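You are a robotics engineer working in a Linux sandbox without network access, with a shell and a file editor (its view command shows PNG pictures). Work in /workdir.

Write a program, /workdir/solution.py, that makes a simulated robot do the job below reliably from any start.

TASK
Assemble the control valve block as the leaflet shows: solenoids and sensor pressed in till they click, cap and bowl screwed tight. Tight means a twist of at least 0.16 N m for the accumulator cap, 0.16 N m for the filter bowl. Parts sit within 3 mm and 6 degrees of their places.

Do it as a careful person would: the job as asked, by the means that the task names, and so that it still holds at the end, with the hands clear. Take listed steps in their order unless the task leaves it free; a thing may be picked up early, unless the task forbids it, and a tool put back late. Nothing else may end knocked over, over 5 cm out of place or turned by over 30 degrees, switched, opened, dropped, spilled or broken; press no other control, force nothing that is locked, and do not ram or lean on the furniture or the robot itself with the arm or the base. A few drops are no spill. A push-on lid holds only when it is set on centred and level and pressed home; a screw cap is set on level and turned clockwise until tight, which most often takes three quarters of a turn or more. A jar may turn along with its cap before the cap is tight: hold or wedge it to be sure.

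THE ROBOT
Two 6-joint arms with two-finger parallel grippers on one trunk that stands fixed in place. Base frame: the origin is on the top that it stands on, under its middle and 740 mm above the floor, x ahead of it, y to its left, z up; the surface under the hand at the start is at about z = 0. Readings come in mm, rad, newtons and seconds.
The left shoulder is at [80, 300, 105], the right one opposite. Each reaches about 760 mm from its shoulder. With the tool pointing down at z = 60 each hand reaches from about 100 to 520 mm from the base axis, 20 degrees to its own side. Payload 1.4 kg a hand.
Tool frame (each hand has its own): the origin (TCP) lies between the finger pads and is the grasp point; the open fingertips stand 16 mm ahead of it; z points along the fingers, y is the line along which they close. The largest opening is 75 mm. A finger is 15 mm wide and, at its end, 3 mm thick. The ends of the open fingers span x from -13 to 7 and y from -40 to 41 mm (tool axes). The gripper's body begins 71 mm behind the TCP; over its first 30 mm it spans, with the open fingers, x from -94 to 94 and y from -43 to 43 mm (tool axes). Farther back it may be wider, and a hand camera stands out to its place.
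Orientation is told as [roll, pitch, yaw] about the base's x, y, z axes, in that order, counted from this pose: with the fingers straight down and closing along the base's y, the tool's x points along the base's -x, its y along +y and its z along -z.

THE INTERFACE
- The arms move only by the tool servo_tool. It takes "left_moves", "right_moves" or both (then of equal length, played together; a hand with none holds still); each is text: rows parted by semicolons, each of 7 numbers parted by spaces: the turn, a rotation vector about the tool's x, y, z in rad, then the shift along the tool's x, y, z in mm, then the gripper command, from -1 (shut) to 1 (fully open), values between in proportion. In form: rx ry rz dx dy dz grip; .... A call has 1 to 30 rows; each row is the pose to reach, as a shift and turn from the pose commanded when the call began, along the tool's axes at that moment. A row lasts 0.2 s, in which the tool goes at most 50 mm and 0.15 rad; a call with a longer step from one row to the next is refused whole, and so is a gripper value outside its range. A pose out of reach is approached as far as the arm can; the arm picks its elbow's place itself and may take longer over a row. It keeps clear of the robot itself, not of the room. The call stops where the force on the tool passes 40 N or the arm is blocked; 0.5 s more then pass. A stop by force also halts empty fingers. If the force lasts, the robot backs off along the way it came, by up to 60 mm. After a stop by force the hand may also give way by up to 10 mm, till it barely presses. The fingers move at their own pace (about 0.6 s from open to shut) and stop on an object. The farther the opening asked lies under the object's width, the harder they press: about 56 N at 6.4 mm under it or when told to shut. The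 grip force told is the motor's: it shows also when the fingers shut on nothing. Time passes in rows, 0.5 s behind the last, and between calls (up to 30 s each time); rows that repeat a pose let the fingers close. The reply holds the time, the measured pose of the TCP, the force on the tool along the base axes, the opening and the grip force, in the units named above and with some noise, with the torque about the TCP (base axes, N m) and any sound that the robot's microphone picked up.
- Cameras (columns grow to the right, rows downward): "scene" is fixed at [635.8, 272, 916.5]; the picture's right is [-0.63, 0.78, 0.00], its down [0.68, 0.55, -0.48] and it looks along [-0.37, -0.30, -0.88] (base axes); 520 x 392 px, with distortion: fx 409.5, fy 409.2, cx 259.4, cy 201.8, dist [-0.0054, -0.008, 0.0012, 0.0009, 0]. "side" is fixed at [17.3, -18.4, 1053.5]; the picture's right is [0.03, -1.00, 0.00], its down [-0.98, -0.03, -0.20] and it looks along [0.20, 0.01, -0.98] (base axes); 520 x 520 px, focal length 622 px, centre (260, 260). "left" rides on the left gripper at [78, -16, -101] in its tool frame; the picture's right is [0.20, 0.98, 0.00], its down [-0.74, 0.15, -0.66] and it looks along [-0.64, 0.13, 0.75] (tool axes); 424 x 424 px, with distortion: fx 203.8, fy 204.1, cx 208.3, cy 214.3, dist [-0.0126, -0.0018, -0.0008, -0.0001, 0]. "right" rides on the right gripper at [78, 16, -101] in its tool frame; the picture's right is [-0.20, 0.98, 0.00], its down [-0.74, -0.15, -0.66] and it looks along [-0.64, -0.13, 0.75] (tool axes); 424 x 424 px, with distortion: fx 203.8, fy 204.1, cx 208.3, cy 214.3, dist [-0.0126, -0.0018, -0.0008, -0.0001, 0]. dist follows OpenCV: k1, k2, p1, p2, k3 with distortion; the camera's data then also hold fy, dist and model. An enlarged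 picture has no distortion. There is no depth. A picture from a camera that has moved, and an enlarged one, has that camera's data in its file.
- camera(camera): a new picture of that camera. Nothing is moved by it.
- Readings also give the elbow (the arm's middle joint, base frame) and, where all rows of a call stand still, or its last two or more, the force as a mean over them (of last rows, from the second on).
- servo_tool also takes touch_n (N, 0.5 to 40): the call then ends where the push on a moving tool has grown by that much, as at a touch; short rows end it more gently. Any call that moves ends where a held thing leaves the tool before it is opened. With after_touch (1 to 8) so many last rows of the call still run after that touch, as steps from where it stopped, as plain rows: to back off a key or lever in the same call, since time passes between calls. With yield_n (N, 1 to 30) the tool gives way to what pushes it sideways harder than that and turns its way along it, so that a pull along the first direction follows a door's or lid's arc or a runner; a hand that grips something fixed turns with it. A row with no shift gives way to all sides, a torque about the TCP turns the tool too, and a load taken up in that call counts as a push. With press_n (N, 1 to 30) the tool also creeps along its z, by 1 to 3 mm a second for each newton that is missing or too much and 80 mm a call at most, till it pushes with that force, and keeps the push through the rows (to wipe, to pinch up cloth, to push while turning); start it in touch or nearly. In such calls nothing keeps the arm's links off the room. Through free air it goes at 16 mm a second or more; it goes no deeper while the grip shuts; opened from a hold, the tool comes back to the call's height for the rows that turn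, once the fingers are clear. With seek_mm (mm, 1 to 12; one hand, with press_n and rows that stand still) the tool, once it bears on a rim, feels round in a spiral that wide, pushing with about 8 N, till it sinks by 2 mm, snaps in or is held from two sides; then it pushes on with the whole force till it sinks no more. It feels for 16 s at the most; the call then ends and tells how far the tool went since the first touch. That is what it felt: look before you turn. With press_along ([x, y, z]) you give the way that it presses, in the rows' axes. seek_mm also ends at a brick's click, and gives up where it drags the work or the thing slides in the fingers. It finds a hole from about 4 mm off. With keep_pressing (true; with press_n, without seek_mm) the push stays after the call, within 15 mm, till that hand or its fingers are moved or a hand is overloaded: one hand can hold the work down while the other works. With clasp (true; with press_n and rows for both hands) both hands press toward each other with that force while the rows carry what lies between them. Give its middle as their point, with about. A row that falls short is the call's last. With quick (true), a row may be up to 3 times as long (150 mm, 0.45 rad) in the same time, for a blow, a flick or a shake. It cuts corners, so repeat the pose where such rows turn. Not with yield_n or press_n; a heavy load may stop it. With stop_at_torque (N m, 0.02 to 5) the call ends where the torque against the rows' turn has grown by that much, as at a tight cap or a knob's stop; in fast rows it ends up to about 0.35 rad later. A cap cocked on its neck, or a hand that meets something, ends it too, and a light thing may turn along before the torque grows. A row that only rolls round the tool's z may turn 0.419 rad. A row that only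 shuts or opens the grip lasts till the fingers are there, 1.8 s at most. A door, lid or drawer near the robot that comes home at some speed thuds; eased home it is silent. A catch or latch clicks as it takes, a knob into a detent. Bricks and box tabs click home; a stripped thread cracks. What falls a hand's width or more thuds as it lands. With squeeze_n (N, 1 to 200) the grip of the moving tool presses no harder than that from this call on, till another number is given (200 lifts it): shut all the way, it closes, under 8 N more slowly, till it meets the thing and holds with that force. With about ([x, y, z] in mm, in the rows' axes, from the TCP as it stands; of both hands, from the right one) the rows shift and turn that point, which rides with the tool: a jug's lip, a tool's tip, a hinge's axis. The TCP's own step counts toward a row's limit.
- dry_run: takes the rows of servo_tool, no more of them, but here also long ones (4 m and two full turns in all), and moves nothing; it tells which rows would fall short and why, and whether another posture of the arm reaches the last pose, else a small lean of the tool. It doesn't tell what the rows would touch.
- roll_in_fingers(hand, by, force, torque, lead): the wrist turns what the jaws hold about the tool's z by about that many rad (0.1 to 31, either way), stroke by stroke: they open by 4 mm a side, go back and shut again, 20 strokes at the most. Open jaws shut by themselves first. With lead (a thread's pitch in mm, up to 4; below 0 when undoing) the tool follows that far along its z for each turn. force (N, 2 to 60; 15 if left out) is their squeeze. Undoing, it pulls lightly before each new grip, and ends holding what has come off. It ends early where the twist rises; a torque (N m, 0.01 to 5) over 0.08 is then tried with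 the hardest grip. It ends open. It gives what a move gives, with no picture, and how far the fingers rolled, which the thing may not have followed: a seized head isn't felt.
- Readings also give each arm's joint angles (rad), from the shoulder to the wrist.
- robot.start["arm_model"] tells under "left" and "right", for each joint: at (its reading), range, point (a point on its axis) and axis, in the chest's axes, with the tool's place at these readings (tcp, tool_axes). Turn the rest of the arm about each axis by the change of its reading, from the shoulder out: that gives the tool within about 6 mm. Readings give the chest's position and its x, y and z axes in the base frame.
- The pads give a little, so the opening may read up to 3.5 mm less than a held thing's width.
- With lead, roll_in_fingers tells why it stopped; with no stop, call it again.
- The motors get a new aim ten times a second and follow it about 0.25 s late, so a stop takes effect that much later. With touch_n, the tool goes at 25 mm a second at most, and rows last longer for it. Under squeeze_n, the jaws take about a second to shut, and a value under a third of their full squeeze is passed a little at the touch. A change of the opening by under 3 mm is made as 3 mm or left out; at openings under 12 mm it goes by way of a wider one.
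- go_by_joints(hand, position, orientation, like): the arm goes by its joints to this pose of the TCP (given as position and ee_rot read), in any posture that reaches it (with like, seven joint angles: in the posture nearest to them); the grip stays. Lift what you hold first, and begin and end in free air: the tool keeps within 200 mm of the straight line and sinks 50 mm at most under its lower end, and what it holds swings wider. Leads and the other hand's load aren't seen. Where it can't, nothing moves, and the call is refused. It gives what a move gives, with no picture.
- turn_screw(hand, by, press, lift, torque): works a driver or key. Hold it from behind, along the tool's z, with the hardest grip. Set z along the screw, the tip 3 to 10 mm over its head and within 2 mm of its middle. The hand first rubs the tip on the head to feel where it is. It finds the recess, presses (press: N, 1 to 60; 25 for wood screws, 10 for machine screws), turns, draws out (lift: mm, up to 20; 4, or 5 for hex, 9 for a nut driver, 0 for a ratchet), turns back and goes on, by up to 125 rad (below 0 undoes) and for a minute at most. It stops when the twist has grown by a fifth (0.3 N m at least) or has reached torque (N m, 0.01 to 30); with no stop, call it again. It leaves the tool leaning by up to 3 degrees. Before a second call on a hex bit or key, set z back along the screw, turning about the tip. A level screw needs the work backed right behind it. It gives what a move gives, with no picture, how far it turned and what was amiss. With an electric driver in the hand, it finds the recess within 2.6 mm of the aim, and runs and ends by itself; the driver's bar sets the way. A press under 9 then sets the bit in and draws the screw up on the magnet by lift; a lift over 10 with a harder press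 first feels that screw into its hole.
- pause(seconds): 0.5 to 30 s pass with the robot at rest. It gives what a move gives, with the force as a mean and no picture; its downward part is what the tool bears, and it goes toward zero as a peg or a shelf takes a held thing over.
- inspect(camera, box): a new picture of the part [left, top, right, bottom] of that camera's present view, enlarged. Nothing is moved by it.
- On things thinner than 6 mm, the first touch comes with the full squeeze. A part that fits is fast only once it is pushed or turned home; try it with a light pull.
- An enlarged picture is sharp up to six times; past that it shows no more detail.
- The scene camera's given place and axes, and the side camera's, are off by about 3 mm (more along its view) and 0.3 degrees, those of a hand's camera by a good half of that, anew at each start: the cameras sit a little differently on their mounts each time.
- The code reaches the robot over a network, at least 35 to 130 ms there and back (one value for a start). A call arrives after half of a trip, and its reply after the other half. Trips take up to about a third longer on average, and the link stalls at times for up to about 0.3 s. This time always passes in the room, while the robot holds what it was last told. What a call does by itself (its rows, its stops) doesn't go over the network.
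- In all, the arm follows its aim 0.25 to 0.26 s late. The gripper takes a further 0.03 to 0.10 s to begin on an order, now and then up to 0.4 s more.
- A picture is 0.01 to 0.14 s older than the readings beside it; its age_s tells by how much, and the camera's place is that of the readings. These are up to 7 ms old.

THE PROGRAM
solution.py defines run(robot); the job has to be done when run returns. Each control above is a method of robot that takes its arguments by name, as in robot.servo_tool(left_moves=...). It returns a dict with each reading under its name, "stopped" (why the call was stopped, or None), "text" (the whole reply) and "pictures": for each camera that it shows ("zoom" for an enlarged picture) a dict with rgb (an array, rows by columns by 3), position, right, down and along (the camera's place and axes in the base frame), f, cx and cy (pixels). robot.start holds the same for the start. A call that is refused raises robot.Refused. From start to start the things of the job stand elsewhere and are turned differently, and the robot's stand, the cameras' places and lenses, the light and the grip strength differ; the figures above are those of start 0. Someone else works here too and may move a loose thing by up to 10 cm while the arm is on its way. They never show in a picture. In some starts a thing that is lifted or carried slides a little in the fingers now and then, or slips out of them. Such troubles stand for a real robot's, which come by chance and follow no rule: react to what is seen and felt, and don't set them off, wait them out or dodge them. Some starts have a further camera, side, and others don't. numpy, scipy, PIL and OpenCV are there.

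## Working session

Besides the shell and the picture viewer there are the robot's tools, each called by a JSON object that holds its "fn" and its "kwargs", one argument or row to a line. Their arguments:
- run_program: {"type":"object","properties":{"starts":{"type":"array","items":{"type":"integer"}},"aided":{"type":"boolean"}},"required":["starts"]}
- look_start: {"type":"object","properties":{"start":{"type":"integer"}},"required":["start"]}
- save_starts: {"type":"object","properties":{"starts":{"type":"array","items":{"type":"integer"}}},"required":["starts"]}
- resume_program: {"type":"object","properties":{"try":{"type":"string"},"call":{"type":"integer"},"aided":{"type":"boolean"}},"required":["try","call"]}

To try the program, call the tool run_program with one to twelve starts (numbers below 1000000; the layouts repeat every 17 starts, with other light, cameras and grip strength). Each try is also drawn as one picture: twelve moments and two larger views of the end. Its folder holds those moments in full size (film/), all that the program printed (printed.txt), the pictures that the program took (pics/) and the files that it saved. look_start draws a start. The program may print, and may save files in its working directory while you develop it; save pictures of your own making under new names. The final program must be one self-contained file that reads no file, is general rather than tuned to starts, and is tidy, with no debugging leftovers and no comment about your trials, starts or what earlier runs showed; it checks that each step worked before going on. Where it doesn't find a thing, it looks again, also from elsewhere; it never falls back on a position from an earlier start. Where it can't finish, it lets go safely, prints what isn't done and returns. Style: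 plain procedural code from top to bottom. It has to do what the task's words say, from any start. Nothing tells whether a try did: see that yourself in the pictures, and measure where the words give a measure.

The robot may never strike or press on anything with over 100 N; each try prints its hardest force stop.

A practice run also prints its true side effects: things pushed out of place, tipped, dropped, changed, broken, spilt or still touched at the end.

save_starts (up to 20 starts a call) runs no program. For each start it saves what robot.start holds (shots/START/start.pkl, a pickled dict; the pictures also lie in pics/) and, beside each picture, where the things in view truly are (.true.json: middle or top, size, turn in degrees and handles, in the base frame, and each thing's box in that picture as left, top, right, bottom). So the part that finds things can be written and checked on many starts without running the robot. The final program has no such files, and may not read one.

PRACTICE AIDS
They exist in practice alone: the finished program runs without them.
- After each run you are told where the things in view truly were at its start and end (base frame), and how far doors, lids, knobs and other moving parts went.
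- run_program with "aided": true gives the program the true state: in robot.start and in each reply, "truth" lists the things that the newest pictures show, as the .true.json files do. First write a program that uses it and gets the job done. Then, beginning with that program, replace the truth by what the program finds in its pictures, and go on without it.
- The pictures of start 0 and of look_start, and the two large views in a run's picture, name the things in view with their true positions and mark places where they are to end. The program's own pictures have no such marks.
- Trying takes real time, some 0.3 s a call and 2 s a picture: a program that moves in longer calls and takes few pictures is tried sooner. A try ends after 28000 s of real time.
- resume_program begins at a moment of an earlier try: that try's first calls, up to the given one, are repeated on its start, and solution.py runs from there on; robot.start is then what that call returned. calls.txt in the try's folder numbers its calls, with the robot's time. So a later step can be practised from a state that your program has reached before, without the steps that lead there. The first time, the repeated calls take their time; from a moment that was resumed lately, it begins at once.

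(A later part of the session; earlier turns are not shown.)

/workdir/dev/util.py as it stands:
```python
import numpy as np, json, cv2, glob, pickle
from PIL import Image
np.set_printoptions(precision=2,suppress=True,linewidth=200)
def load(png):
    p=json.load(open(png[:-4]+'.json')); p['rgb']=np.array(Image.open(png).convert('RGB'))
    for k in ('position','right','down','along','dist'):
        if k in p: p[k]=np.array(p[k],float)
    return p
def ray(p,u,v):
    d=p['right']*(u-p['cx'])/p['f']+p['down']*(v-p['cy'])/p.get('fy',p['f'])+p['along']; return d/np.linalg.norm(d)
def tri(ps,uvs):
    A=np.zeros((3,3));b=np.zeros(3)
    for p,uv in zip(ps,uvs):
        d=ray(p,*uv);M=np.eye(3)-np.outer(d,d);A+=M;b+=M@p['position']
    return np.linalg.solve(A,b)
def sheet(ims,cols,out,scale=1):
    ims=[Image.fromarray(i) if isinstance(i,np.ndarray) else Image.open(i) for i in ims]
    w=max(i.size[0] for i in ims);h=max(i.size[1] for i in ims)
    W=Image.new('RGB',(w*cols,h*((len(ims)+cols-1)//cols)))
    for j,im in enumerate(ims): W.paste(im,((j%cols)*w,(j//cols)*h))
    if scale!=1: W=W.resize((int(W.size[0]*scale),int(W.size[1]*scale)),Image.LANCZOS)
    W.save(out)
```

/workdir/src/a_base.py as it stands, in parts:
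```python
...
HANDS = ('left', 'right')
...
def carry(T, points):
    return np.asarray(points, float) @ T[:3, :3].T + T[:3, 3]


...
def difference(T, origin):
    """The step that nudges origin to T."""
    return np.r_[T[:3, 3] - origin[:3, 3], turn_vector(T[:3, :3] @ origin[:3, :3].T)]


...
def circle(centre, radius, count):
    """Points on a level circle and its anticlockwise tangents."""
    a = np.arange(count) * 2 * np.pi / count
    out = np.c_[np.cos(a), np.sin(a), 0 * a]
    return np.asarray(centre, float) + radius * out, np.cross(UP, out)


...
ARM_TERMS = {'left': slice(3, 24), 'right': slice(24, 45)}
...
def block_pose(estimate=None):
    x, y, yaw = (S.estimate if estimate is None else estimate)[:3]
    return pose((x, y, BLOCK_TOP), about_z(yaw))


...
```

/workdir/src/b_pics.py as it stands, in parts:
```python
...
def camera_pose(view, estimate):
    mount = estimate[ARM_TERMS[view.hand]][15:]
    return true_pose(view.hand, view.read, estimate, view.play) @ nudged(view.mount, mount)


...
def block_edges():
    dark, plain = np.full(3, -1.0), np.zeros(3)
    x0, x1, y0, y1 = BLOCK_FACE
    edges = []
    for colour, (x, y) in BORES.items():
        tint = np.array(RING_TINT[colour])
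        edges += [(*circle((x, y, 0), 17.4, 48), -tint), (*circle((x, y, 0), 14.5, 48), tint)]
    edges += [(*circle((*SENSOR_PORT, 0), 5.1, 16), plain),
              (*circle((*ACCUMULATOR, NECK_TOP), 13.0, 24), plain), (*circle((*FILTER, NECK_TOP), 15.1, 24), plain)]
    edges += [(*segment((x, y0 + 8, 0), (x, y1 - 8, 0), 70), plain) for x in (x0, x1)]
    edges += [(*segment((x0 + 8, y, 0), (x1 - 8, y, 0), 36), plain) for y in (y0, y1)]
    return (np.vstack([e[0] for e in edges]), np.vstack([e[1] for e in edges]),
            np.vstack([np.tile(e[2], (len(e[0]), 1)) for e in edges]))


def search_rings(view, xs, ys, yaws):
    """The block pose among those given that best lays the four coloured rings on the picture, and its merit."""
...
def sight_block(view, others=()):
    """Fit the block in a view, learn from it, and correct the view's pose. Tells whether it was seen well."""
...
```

View /tmp/s.png

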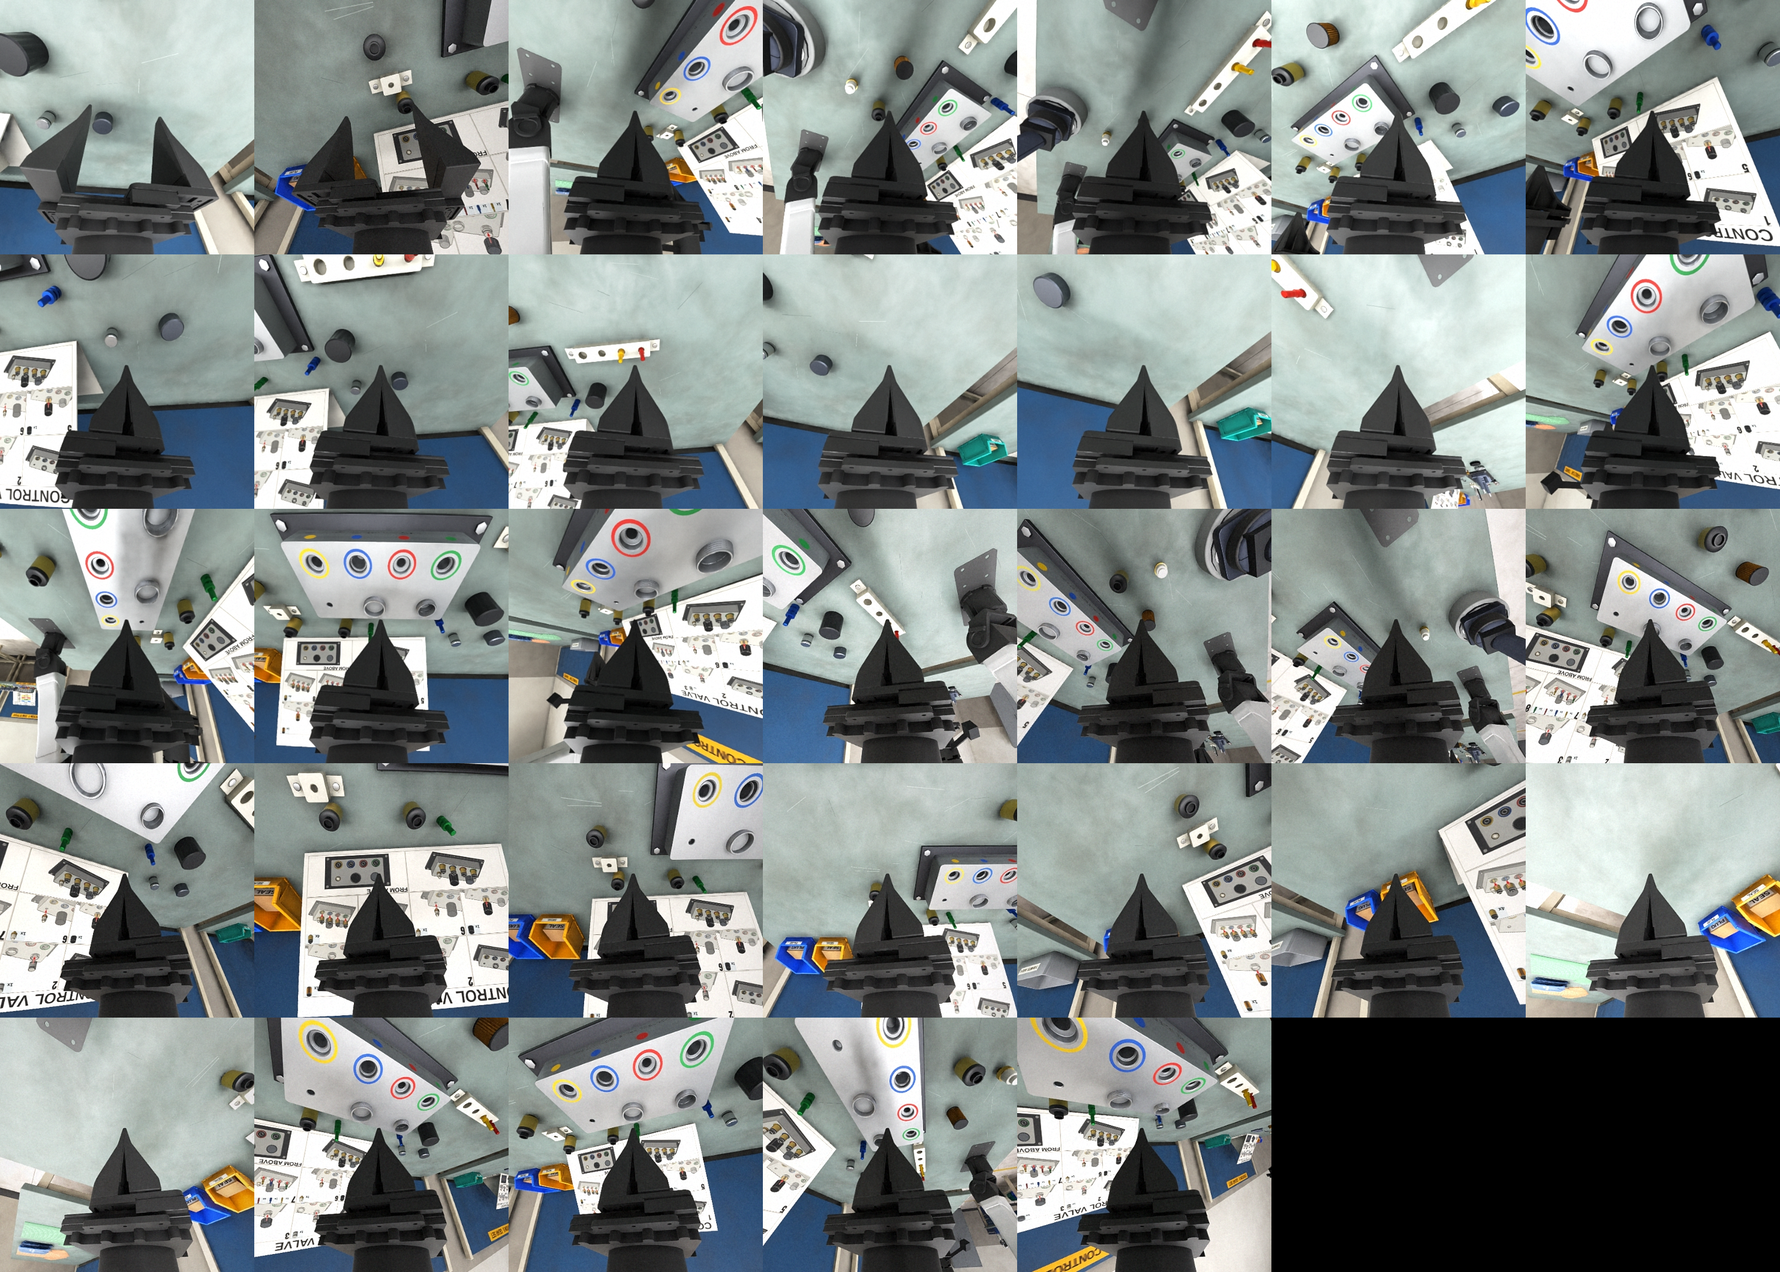

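```bash
cd /workdir/dev; cat > replay.py <<'EOF'
import sys, os, time
from util import *
SRC=sorted(glob.glob('/workdir/src/[a-y]_*.py'))
def build(ns=None):
    ns = {} if ns is None else ns
    for f in SRC: exec(compile(open(f).read(), f, 'exec'), ns)
    return ns
def events(run):
    """yields (n,name,kw,reply with pictures)"""
    log=pickle.load(open(run+'/log.pkl','rb'))
    fs=sorted(glob.glob(run+'/pics/*.png'), key=lambda f:(int(os.path.basename(f).split('_')[0]),f))
    first={os.path.basename(f)[4:-4]:f for f in fs if os.path.basename(f).startswith('000')}
    rest=[f for f in fs if not os.path.basename(f).startswith('000')]
    k=0
    for n,name,kw,r,dt in log:
        r=dict(r); r['pictures']={}
        for c,p in r['cams'].items():
            p=dict(p)
            if name=='start': f=first.get(c)
            else: f=rest[k]; k+=1
            if f is None: continue
            p['rgb']=np.array(Image.open(f).convert('RGB')); p['file']=f
            r['pictures'][c]=p
        yield n,name,kw,r
class Dummy:
    def __init__(s,start): s.start=start
def survey_views(ns,run):
    S=ns['S']; views=[]
    for n,name,kw,r in events(run):
        if name=='start':
            ns['begin'](Dummy(r)); truth=r.get('truth')
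            views+=[S.arms[h].view for h in ('left','right')]
            for v,h in zip(views,('left','right')): v.file=r['pictures'][h]['file']
        elif name in('camera','inspect'):
            h=kw['camera']
            if h in S.arms:
                p=list(r['pictures'].values())[0]
                v=ns['make_view'](h,p); v.file=p['file']; v.truth=r.get('truth'); views.append(v)
        elif 'left_position' in r: ns['take_readings'](r)
    return views,truth
def draw(ns,v,pts,col=(255,0,255),im=None,scale=2):
    if im is None: im=cv2.resize(np.clip(v.rgb,0,255).astype(np.uint8),None,fx=scale,fy=scale,interpolation=cv2.INTER_CUBIC)
    for u in (ns['project'](v,pts)+.5)*scale-.5:
        if np.all(np.abs(u)<5000): cv2.circle(im,(int(u[0]*16),int(u[1]*16)),12,col,-1,cv2.LINE_AA,4)
    return im
EOF
cat > t1.py <<'EOF'
from replay import *
ns=build(globals())
run=sys.argv[1]
views,truth=survey_views(ns,run)
red=[t for t in truth if t['name'].startswith('red')][0]['centre']
print('expected',red[0]+50,red[1]-325)
res=[]
for i,v in enumerate(views):
    t=time.time()
    T,m=search_rings(v,np.arange(200,380,4.),np.arange(-220,320,4.),np.arange(-.15,.16,.05))
    res.append((m,T))
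    print(i,v.hand,'%.2f'%m,T[:2,3],'%.2f'%np.arctan2(T[1,0],T[0,0]),'%.1fs'%(time.time()-t))
i=np.argmax([r[0] for r in res]); S.estimate[:2]=res[i][1][:2,3]
ims=[]
for i in [i]+list(range(len(views))):
    v=views[i]; t=time.time()
    before=camera_pose(v,S.estimate)
    ok=sight_block(v)
    if ok:
        print(i,v.hand,'moved',difference(v.pose,before)*[1,1,1,57,57,57],'left',difference(v.pose,camera_pose(v,S.estimate))*[1,1,1,57,57,57],'block',S.estimate[:3]*[1,1,57],'%.2fs'%(time.time()-t))
        im=draw(ns,v,carry(block_pose(),block_edges()[0])); im[cv2.resize(v.free,None,fx=2,fy=2,interpolation=0)==0]//=2; ims.append(im)
for h in HANDS: print(h,S.estimate[ARM_TERMS[h]]*np.r_[np.full(15,57.3),1,1,1,57.3,57.3,57.3])
print(np.sqrt(np.diag(S.covariance))[:3])
sheet(ims[:12],4,'/tmp/s.png',0.55)
EOF
python3 t1.py ../runs/010_start0
```

```text
expected 310.0 -50.0
0 left 0.00 [376. 208.] 0.10 0.2s
1 right 0.00 [ 376. -212.] 0.15 0.2s
2 left 0.72 [300. -48.] 0.05 0.1s
3 left 0.50 [304. -48.] 0.05 0.2s
4 left 0.07 [372. 124.] -0.10 0.1s
5 left 0.57 [312. -52.] 0.05 0.2s
6 left 0.25 [308. -60.] 0.05 0.2s
7 left 0.00 [376.  -8.] -0.15 0.2s
8 left 0.01 [304. 220.] 0.05 0.2s
9 left 0.16 [312. -56.] -0.10 0.2s
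10 left 0.00 [376. 312.] 0.15 0.2s
11 left 0.00 [376. 316.] -0.15 0.1s
12 left 0.06 [284. 256.] 0.10 0.1s
13 left 0.56 [308. -56.] 0.05 0.1s
14 left 0.55 [304. -56.] 0.05 0.2s
15 left 0.95 [308. -56.] 0.05 0.1s
16 left 0.48 [308. -56.] 0.05 0.2s
17 right 0.24 [308. -40.] -0.15 0.2s
18 right 0.77 [316. -32.] 0.05 0.2s
19 right 0.44 [308. -32.] 0.05 0.2s
20 right 0.79 [312. -44.] 0.05 0.2s
21 right 0.05 [300. -56.] -0.15 0.2s
22 right 0.00 [ 376. -164.] -0.15 0.2s
23 right 0.37 [304. -56.] 0.05 0.2s
24 right 0.53 [296. -52.] 0.05 0.2s
25 right 0.02 [ 368. -216.] -0.10 0.2s
26 right 0.00 [ 200. -220.] -0.15 0.1s
27 right 0.00 [ 200. -220.] -0.15 0.1s
28 right 0.01 [ 328. -220.] 0.00 0.1s
29 right 0.92 [316. -48.] 0.05 0.2s
30 right 0.98 [312. -48.] 0.05 0.2s
31 right 0.70 [312. -44.] 0.05 0.2s
32 right 0.77 [316. -44.] 0.05 0.2s
left [0.   0.   0.   0.   0.   0.   0.   0.   0.   0.11 0.11 0.11 0.11 0.11 0.11 0.   0.   0.   0.   0.   0.  ]
right [0.   0.   0.   0.   0.   0.   0.   0.   0.   0.11 0.11 0.11 0.11 0.11 0.11 0.   0.   0.   0.   0.   0.  ]
[15.   15.    0.06]Traceback (most recent call last):
  File "/workdir/dev/t1.py", line 24, in <module>
    sheet(ims[:12],4,'/tmp/s.png',0.55)
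    ~~~~~^^^^^^^^^^^^^^^^^^^^^^^^^^^^^^
  File "/workdir/dev/util.py", line 18, in sheet
    w=max(i.size[0] for i in ims);h=max(i.size[1] for i in ims)
ValueError: max() iterable argument is empty
```

View /tmp/s.png

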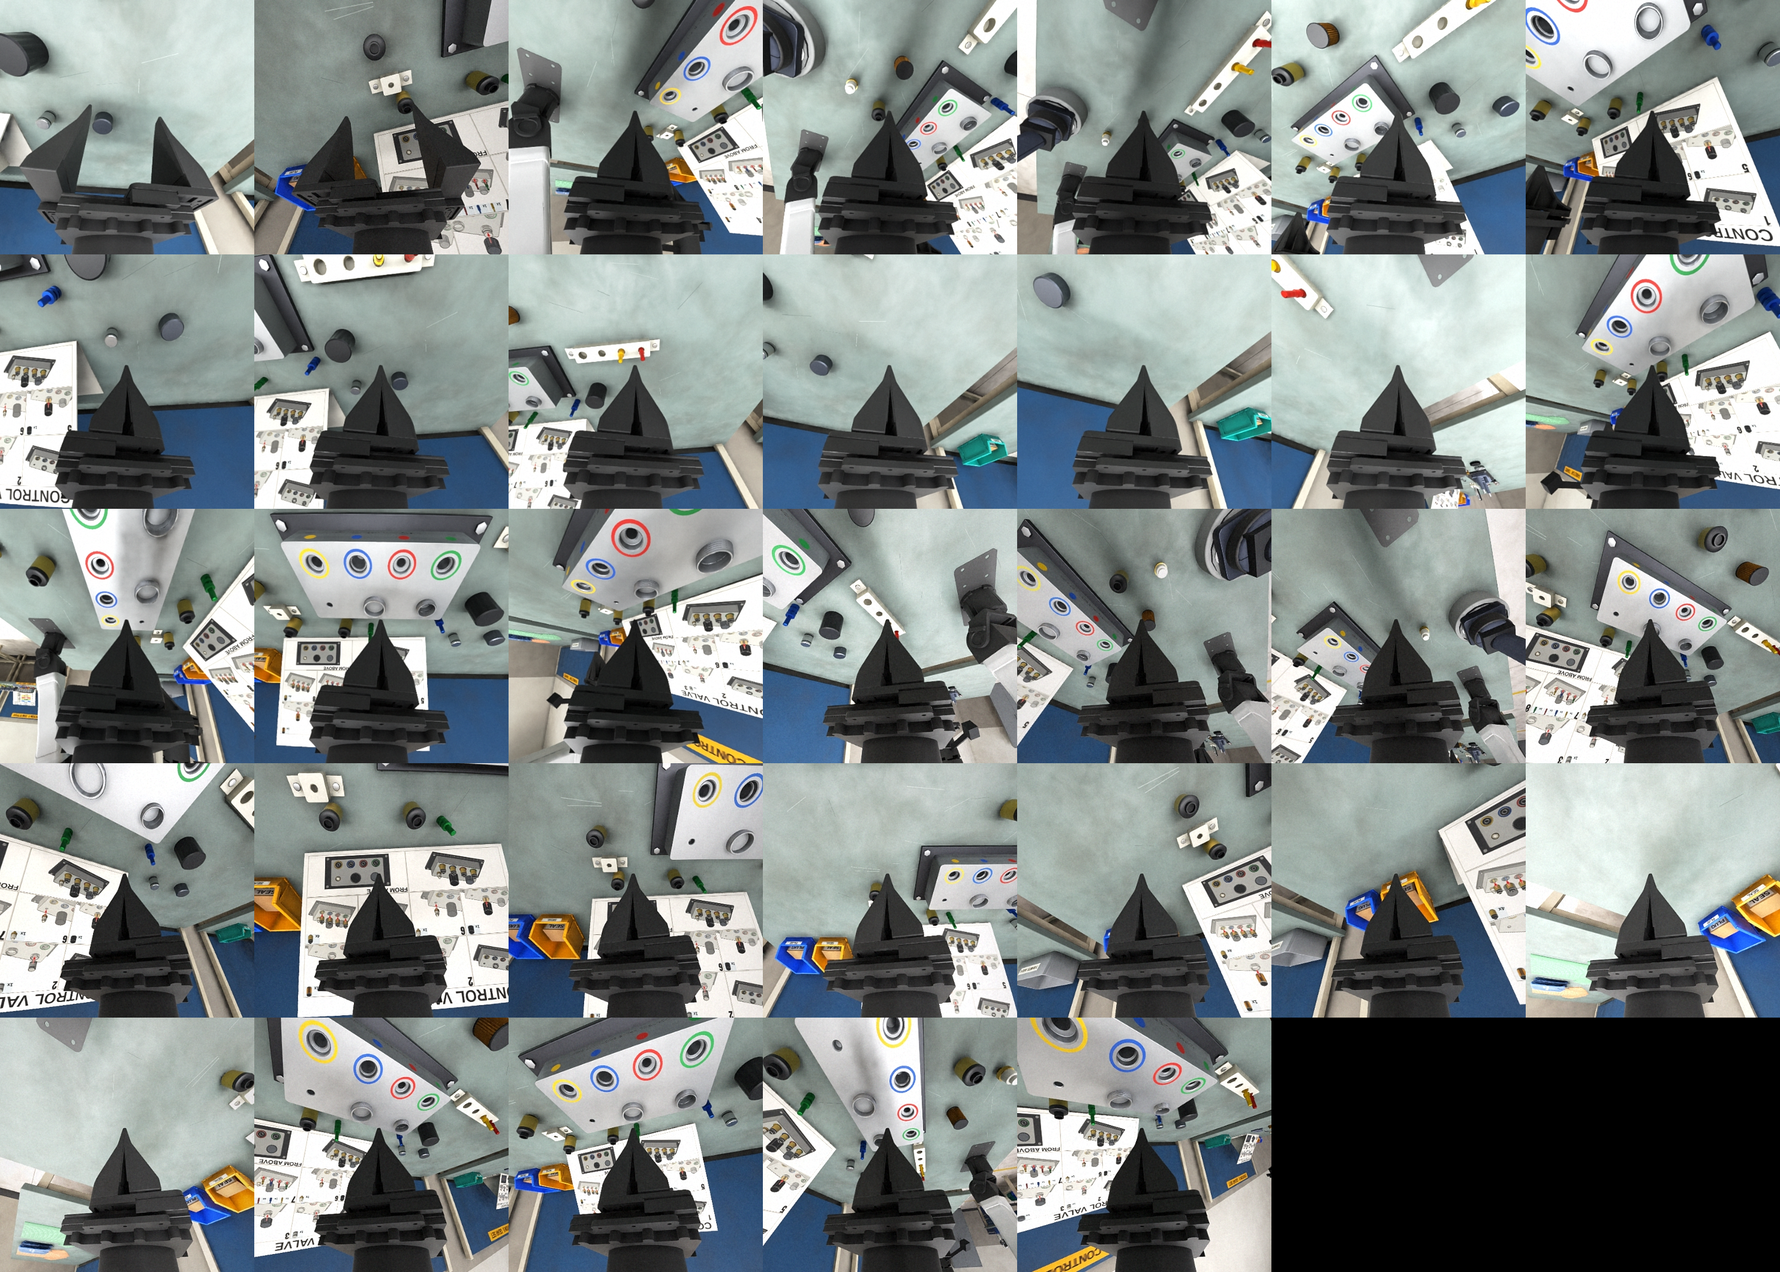

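```bash
cd /workdir/dev; sed -i 's/17.4, 48), -tint), (\*circle((x, y, 0), 14.5, 48), tint)/17.4, 48), tint), (*circle((x, y, 0), 14.5, 48), -tint)/' ../src/b_pics.py; sed -i "s/^    print(i,v.hand,'%.2f'%m.*//" t1.py; python3 t1.py ../runs/010_start0
```

```text
expected 310.0 -50.0
30 right moved [-1.23  1.61  2.49  0.47  0.7  -1.33] left [-0.   -0.01  0.02 -0.    0.01 -0.  ] block [310.14 -47.53   1.82] 0.07s
2 left moved [ 4.21  2.64 -1.33  1.86 -1.31 -1.65] left [-0.03 -0.13  0.05  0.05 -0.    0.02] block [308.82 -45.42   0.59] 0.09s
3 left moved [-0.89  0.89  1.19  0.29 -0.24  0.06] left [-0.62 -0.31  0.21  0.2  -0.12  0.16] block [308.89 -45.35   0.38] 0.07s
4 left moved [ 0.36 -1.1   0.13 -0.21 -0.15  0.06] left [ 0.21 -0.23 -0.27 -0.1  -0.08 -0.03] block [309.14 -45.71   0.49] 0.02s
5 left moved [-0.1  -0.69  0.08 -0.51 -0.35  0.16] left [ 0.1  -0.41 -0.35 -0.24 -0.24  0.06] block [308.79 -45.63   0.57] 0.02s
6 left moved [-0.8  -0.05  1.4  -0.06 -0.13  0.13] left [-0.54 -0.13  0.68  0.   -0.12  0.06] block [308.61 -45.35   0.59] 0.02s
9 left moved [-0.68  0.02  0.07 -0.33 -0.43 -0.  ] left [-0.23  0.14 -0.16 -0.2  -0.27  0.01] block [308.33 -45.23   0.58] 0.02s
13 left moved [-0.32 -0.44  0.52  0.18 -0.1  -0.06] left [-0.46 -0.12  0.2   0.12 -0.06 -0.03] block [308.44 -45.3    0.55] 0.02s
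14 left moved [-0.69 -0.09  1.14  0.35 -0.02  0.03] left [-0.42  0.17  0.67  0.16 -0.05  0.03] block [308.72 -45.5    0.56] 0.02s
15 left moved [-0.48  0.37 -0.25  0.4  -0.06  0.01] left [-0.27  0.13 -0.18  0.25 -0.02  0.04] block [308.62 -45.35   0.53] 0.02s
16 left moved [-0.61  0.03  0.07  0.35 -0.1  -0.53] left [-0.64  0.11 -0.06  0.22 -0.11 -0.4 ] block [308.69 -45.46   0.48] 0.02s
18 right moved [-0.01 -1.15 -1.26 -0.14 -0.06 -0.34] left [ 0.05 -0.17 -0.69  0.06 -0.09 -0.07] block [307.67 -46.16   0.31] 0.08s
19 right moved [ 0.17  0.27  0.49  0.1   0.03 -0.14] left [ 0.1   0.2   0.2   0.05  0.03 -0.08] block [307.54 -46.17   0.29] 0.02s
20 right moved [ 0.21 -0.19 -0.16  0.29 -0.36  0.09] left [ 0.23  0.08 -0.23  0.15 -0.22  0.05] block [307.37 -46.23   0.26] 0.02s
21 right moved [ 1.29 -0.5  -0.72  0.06 -0.24  0.26] left [ 0.54 -0.26 -0.34  0.07 -0.12  0.15] block [307.63 -46.1    0.3 ] 0.02s
29 right moved [-0.55 -0.14  0.31  0.12  0.06  0.2 ] left [-0.22 -0.07  0.19  0.07  0.03  0.15] block [307.5  -46.13   0.28] 0.02s
30 right moved [-0.43 -0.28  0.02 -0.13  0.13  0.03] left [-0.29 -0.2   0.01 -0.09  0.09  0.03] block [307.51 -46.14   0.28] 0.02s
31 right moved [ 0.6  -1.2   0.33 -0.04 -0.15 -0.23] left [ 0.39 -0.46  0.22 -0.   -0.08 -0.16] block [307.42 -46.16   0.27] 0.03s
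32 right moved [ 0.67 -0.7   1.05 -0.09 -0.36  0.38] left [ 0.24 -0.58  0.27 -0.13 -0.17  0.24] block [307.93 -45.7    0.35] 0.02s
left [ 0.18 -0.31 -0.36  1.36  1.51 -1.99  0.87 -0.17  0.46  0.08  0.12  0.08  0.07  0.11  0.08 -0.68 -0.86  0.76  0.08 -0.06  0.03]
right [ 0.03  0.04  0.41  0.62 -0.21  3.05  0.27 -0.5   0.15  0.1   0.14  0.04  0.08  0.11  0.12  1.76  0.57 -2.48  0.13  0.04  0.  ]
[0.53 0.63 0.  ]
```

View /tmp/s.png

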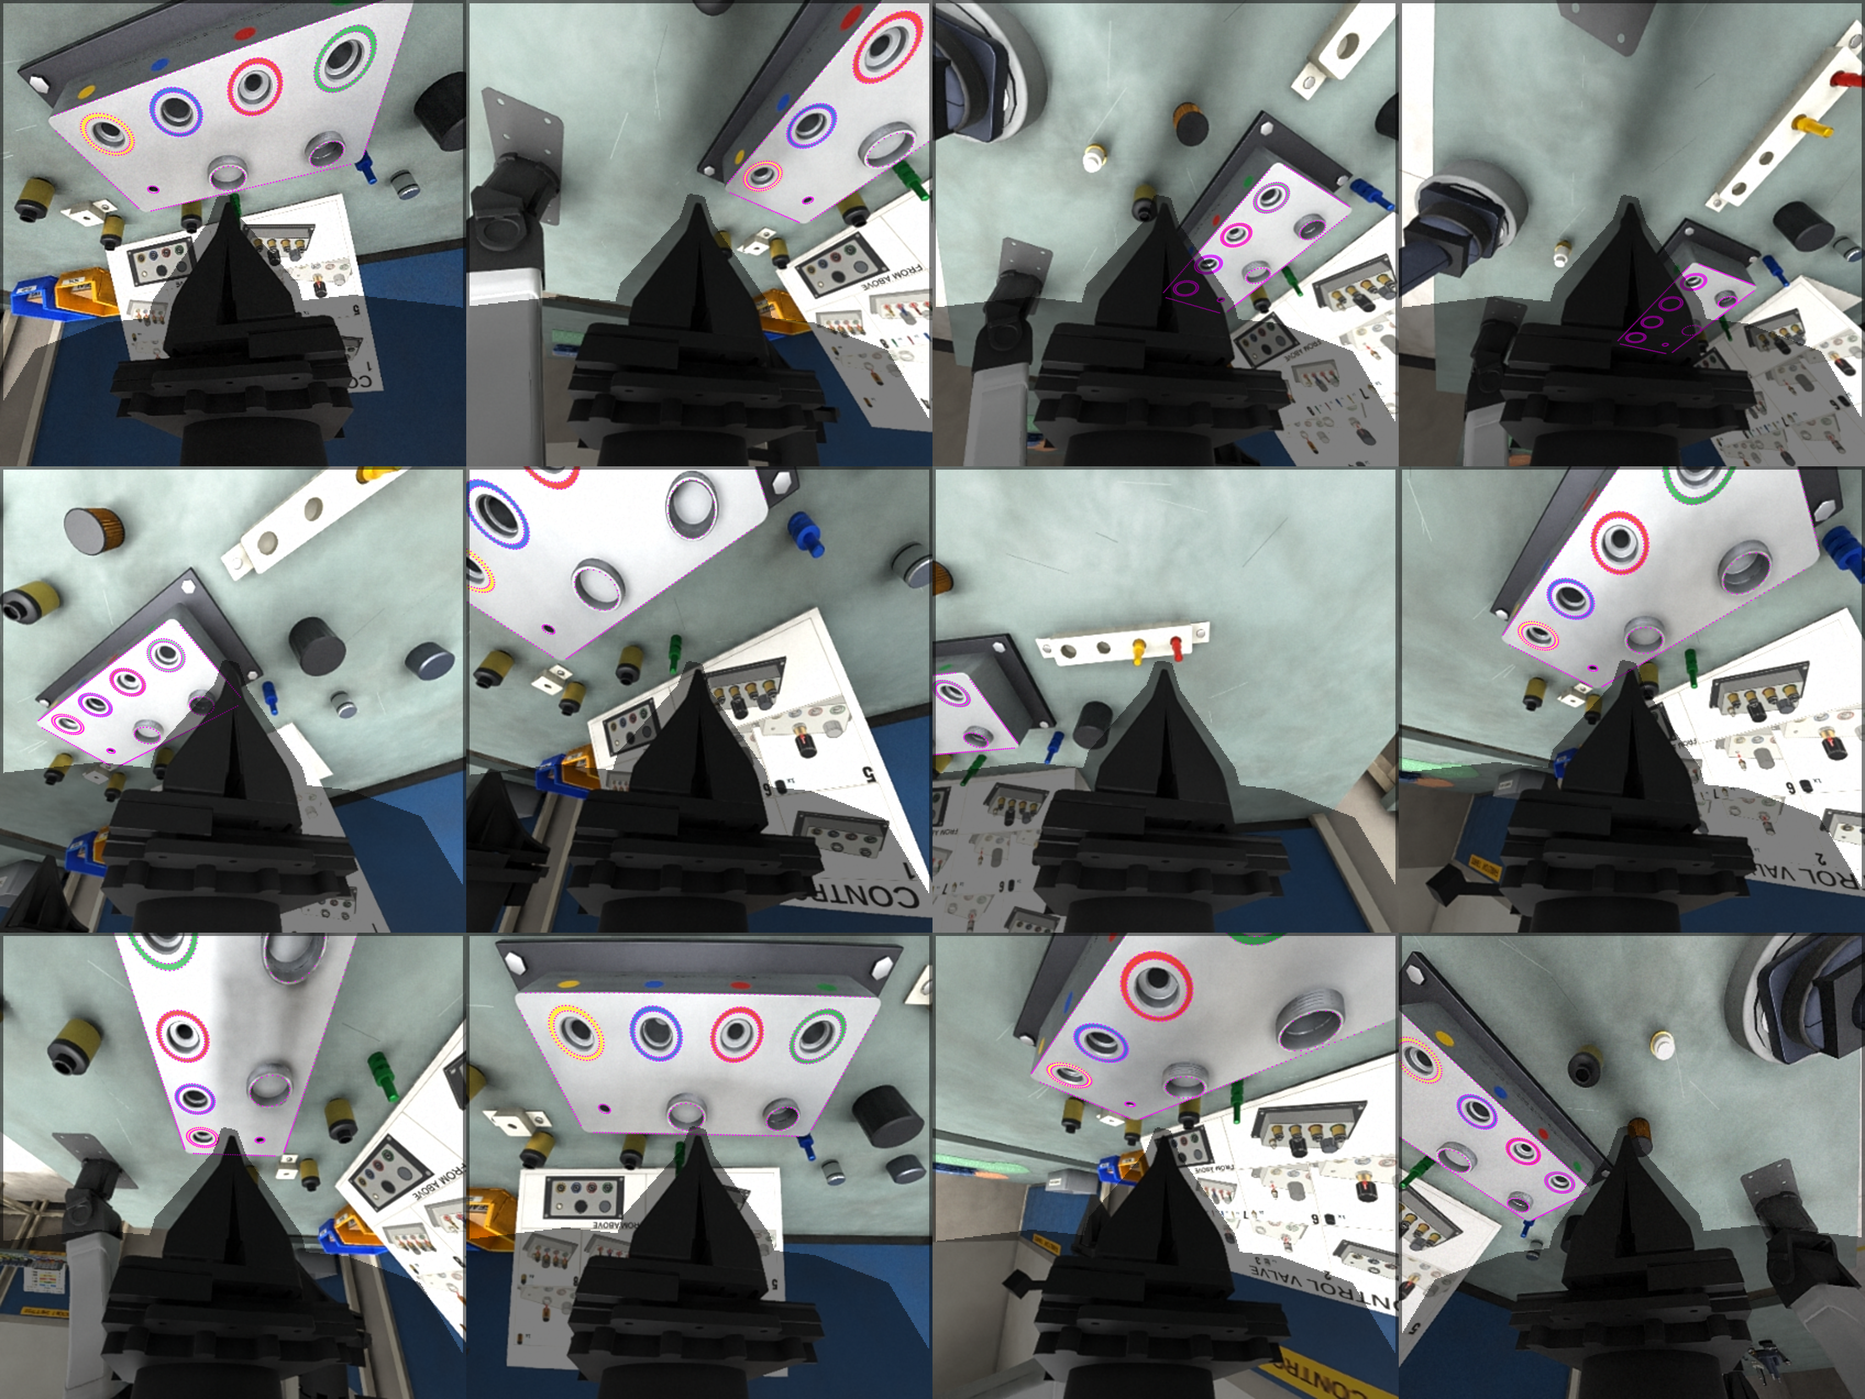

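```bash
cd /workdir/dev; for k in 1 3 8; do python3 t1.py ../runs/010_start$k | cut -c1-170; done
```

```text
expected 310.0 -50.0
15 left moved [-0.33  4.06 -0.4   1.9  -0.82  0.08] left [-0.02  0.01 -0.    0.02 -0.    0.  ] block [311.07 -46.13  -1.76] 0.07s
2 left moved [-4.12  1.61 -0.77  0.47  0.5   1.84] left [ 0.13  0.32 -0.67  0.11  0.03 -0.  ] block [307.96 -45.74   0.05] 0.06s
3 left moved [-1.05  0.98 -0.79  0.05 -0.19  0.23] left [-0.36  0.05 -0.38  0.02 -0.12  0.06] block [307.51 -45.23   0.18] 0.02s
4 left moved [ 0.5  -1.14  0.65 -0.11 -0.17  0.28] left [ 0.28 -0.35  0.04 -0.04 -0.07  0.04] block [307.92 -45.25   0.42] 0.01s
6 left moved [ 1.29 -0.58  0.59 -0.39 -0.56 -0.05] left [ 0.65 -0.05  0.47 -0.18 -0.35  0.02] block [307.48 -46.23   0.33] 0.02s
13 left moved [ 0.05  0.07  0.46  0.   -0.13 -0.26] left [-0.02  0.28  0.22  0.02 -0.09 -0.19] block [307.53 -46.57   0.34] 0.02s
14 left moved [-0.17 -0.3   1.12  0.09 -0.12 -0.03] left [-0.15 -0.07  0.74  0.01 -0.1  -0.02] block [307.7  -46.69   0.34] 0.02s
15 left moved [-0.6   0.02 -0.05  0.1   0.01 -0.01] left [-0.38 -0.13 -0.05  0.07  0.01 -0.  ] block [307.73 -46.43   0.33] 0.02s
16 left moved [-0.76  1.46  0.64  0.23 -0.1  -0.51] left [-0.28  0.73  0.13  0.2  -0.1  -0.41] block [308.22 -47.01   0.34] 0.02s
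18 right moved [ 4.13 -2.73  1.76 -2.43 -0.77  1.66] left [-0.01  0.18  0.11 -0.06  0.01 -0.03] block [305.64 -49.02  -0.08] 0.06s
19 right moved [-1.16  0.38 -0.26  0.17  0.14 -0.4 ] left [ 0.25  0.4   0.06  0.1   0.08 -0.06] block [303.79 -50.28  -0.39] 0.02s
20 right moved [-2.34 -0.14  1.48  0.45 -0.24 -0.2 ] left [-0.69  0.21  0.12  0.11 -0.08 -0.06] block [302.93 -51.41  -0.51] 0.02s
21 right moved [ 0.53 -0.57 -0.45 -0.09  0.03  0.03] left [ 0.11 -0.22 -0.08 -0.03  0.01 -0.01] block [303.21 -51.25  -0.46] 0.02s
29 right moved [-1.71 -0.39 -0.8   0.08  0.08 -0.02] left [-0.45  0.19 -0.22  0.06  0.03 -0.02] block [302.95 -51.76  -0.49] 0.02s
30 right moved [-1.41  0.24 -0.22 -0.32  0.19  0.01] left [-0.54 -0.04 -0.11 -0.2   0.1   0.  ] block [302.9  -52.08  -0.48] 0.02s
31 right moved [-0.08 -0.42  0.62 -0.16 -0.06 -0.23] left [-0.12 -0.23  0.4  -0.07 -0.03 -0.18] block [302.95 -52.04  -0.48] 0.02s
32 right moved [ 1.46 -0.35  0.65 -0.04 -0.46 -0.01] left [ 0.68 -0.41  0.12 -0.1  -0.26 -0.05] block [303.34 -51.76  -0.41] 0.02s
left [ 1.06 -0.11  0.16  1.23  1.97  2.15  0.49 -0.33  0.04  0.04  0.1   0.04  0.07  0.11  0.05  1.    0.76 -2.98 -0.05 -0.02 -0.03]
right [ 0.18  0.53  0.29  1.1   1.25 -1.1  -0.14 -0.03 -0.01  0.06  0.19  0.07  0.09  0.1   0.13  1.18  0.17 -2.69  0.09 -0.   -0.  ]
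[0.55 0.7  0.  ]
expected 310.0 150.0
28 right moved [ 1.73 -0.96  0.37 -0.18 -1.43  0.29] left [-0.01  0.01 -0.02 -0.   -0.01 -0.  ] block [314.97 147.68   0.83] 0.06s
3 left moved [-3.72  0.1   4.19  0.73 -1.07  2.59] left [-0.   -0.22  0.09  0.05  0.01  0.04] block [315.67 146.38  -0.62] 0.05s
4 left moved [-0.68 -3.86  1.93 -0.32 -0.08  1.38] left [ 0.12 -0.42  0.16 -0.08 -0.01  0.08] block [313.59 147.42   0.55] 0.06s
5 left moved [-3.09 -1.24  1.24  0.08 -0.05  0.37] left [-0.05 -0.27  0.14  0.09 -0.03  0.05] block [310.74 149.75   0.78] 0.02s
8 left moved [-0.21  1.67  1.84 -0.34 -0.14 -0.22] left [-0.56  0.61  0.56 -0.13 -0.07  0.01] block [311.65 148.94   0.59] 0.02s
9 left moved [ 0.35  0.83  0.54 -0.38 -0.2   0.12] left [ 0.08  0.19 -0.03 -0.23 -0.11  0.07] block [312.2  148.99   0.61] 0.02s
15 left moved [-1.24  0.65 -0.91  0.06  0.08 -0.36] left [-0.24  0.15 -0.26  0.02  0.01 -0.22] block [311.88 149.32   0.65] 0.02s
16 left moved [ 0.01  0.57  0.44  0.34 -0.2  -0.16] left [-0.01  0.11  0.19  0.14 -0.1  -0.1 ] block [311.85 149.22   0.64] 0.02s
17 left moved [-1.75 -1.24  0.23  0.11  0.02 -0.24] left [-0.74 -0.61  0.1   0.09 -0.01 -0.19] block [311.62 149.72   0.67] 0.02s
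18 left moved [-0.74  0.18 -0.42  0.2   0.07 -0.41] left [-0.42 -0.02 -0.17  0.11  0.01 -0.28] block [311.51 149.85   0.64] 0.02s
19 right moved [ 0.4   0.85 -1.25 -0.17  0.05  0.51] left [-0.29 -0.27 -0.49 -0.11 -0.    0.09] block [312.36 151.26   0.94] 0.02s
20 right moved [-1.6  -1.35  1.06 -0.05 -0.29 -0.68] left [-0.13  0.05  0.41 -0.01 -0.04 -0.16] block [311.14 149.35   0.47] 0.01s
23 right moved [ 0.45  0.18  0.83  0.56 -0.4  -0.2 ] left [ 0.06  0.37  0.62  0.27 -0.28 -0.09] block [311.   149.1    0.43] 0.02s
27 right moved [ 0.2  -0.29 -0.25 -0.   -0.05  0.01] left [ 0.18 -0.13 -0.16 -0.   -0.04  0.02] block [310.97 149.04   0.42] 0.02s
28 right moved [ 0.01 -0.25  0.06 -0.09 -0.    0.02] left [-0.02 -0.16  0.04 -0.06 -0.    0.01] block [310.98 149.07   0.42] 0.02s
29 right moved [ 0.6  -1.47  0.35 -0.17 -0.22 -0.35] left [ 0.11 -0.47  0.15 -0.08 -0.14 -0.19] block [310.87 148.87   0.39] 0.02s
30 right moved [ 0.41 -1.57  0.01 -0.26 -0.03  0.03] left [ 0.46 -0.71  0.07 -0.16 -0.03  0.03] block [310.91 148.95   0.4 ] 0.02s
left [ 0.21 -0.22 -1.18  1.1   1.    3.81  0.44  0.12  0.29  0.06  0.08  0.08  0.09  0.12  0.03  1.43  1.04 -2.27  0.06  0.11 -0.03]
right [ 0.6  -0.49 -0.05 -0.21  1.45  0.47  0.2   0.    0.14  0.02  0.08  0.12  0.07  0.07  0.14  0.3   0.02 -0.43  0.   -0.    0.  ]
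[0.47 0.58 0.  ]
expected 310.0 -50.0
15 left moved [ 2.82 -1.56 -1.1  -0.28 -2.    0.18] left [-0.   -0.02 -0.03 -0.   -0.02  0.  ] block [316.81 -45.33  -0.37] 0.07s
2 left moved [ 0.04  0.26 -0.54  0.04  0.18 -0.01] left [ 0.05  0.19 -0.31 -0.    0.04 -0.04] block [316.62 -45.38  -0.32] 0.06s
3 left moved [-1.3   1.4  -0.39  0.14 -0.44  1.01] left [-0.35  0.06 -0.31  0.08 -0.18  0.12] block [315.7  -43.55   0.48] 0.02s
4 left moved [ 0.61 -1.4   0.52 -0.29 -0.17  0.14] left [ 0.27 -0.34 -0.23 -0.15 -0.09  0.01] block [316.04 -43.95   0.62] 0.01s
5 left moved [ 0.23 -0.48  0.21 -0.19 -0.18  0.15] left [-0.12 -0.22 -0.06 -0.09 -0.14  0.19] block [315.86 -44.82   0.43] 0.02s
6 left moved [-0.37 -0.15  0.83 -0.03 -0.1   0.08] left [-0.23 -0.23  0.49  0.   -0.1   0.02] block [315.84 -44.37   0.5 ] 0.02s
9 left moved [ 0.87 -0.72 -0.25 -0.19 -0.55  0.14] left [ 0.3  -0.16 -0.48 -0.11 -0.41  0.06] block [315.81 -44.9    0.58] 0.01s
13 left moved [-0.06 -0.1   0.59  0.21 -0.09 -0.14] left [-0.31  0.17  0.28  0.13 -0.06 -0.11] block [316.1  -45.05   0.58] 0.02s
14 left moved [-1.29 -0.22  1.38  0.35  0.09 -0.02] left [-0.81 -0.01  0.88  0.18  0.   -0.04] block [316.44 -45.06   0.62] 0.02s
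15 left moved [-0.53 -0.01 -0.2   0.08  0.06 -0.07] left [-0.38 -0.05 -0.17  0.06  0.05 -0.06] block [316.49 -44.96   0.63] 0.02s
16 left moved [-1.1   0.71  0.61  0.32 -0.09 -0.37] left [-0.82  0.27  0.13  0.23 -0.08 -0.26] block [317.02 -45.41   0.58] 0.02s
18 right moved [ 0.47  8.98 -5.29  0.25 -1.49 -0.16] left [-0.1   0.47  0.08 -0.06 -0.01 -0.06] block [314.82 -47.26   0.21] 0.06s
19 right moved [-0.76  0.43 -0.27  0.08  0.19 -0.36] left [-0.06  0.49  0.08  0.04  0.09 -0.14] block [314.   -47.91   0.08] 0.02s
20 right moved [-3.08 -0.45  3.05  0.58 -0.1  -0.23] left [-0.98  0.11  0.5   0.13  0.06 -0.05] block [313.3  -48.96  -0.02] 0.02s
21 right moved [ 0.68 -0.82  1.38 -0.15 -0.03  0.26] left [ 0.24 -0.32  0.39 -0.1   0.05  0.17] block [313.38 -48.9   -0.  ] 0.02s
29 right moved [-0.68 -0.53  0.1  -0.12 -0.13  0.61] left [-0.09 -0.41  0.08 -0.09 -0.08  0.33] block [313.28 -48.92  -0.02] 0.02s
30 right moved [-1.05 -1.43 -0.08 -0.34  0.12  0.09] left [-0.51 -0.47 -0.08 -0.2   0.08  0.01] block [313.75 -48.7    0.06] 0.02s
31 right moved [ 0.53 -0.14  0.23 -0.17 -0.11 -0.17] left [ 0.22 -0.08  0.11 -0.08 -0.05 -0.14] block [313.81 -48.66   0.07] 0.02s
32 right moved [ 1.61 -1.27  1.38 -0.06 -0.65  0.43] left [ 0.77 -0.87  0.29 -0.13 -0.34  0.27] block [314.55 -48.03   0.19] 0.02s
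left [ 0.59 -0.68 -0.23 -0.92  1.71  1.09  0.85 -0.24  0.42  0.01  0.1   0.09  0.05  0.13  0.04 -1.25  1.13 -0.83  0.08 -0.   -0.03]
right [ 0.62  0.3   0.63 -1.55  0.95  0.57  0.04 -0.5   0.07  0.04  0.2   0.04  0.09  0.07  0.12 -2.9  -0.38 -1.88  0.05  0.1   0.  ]
[0.56 0.64 0.  ]
```

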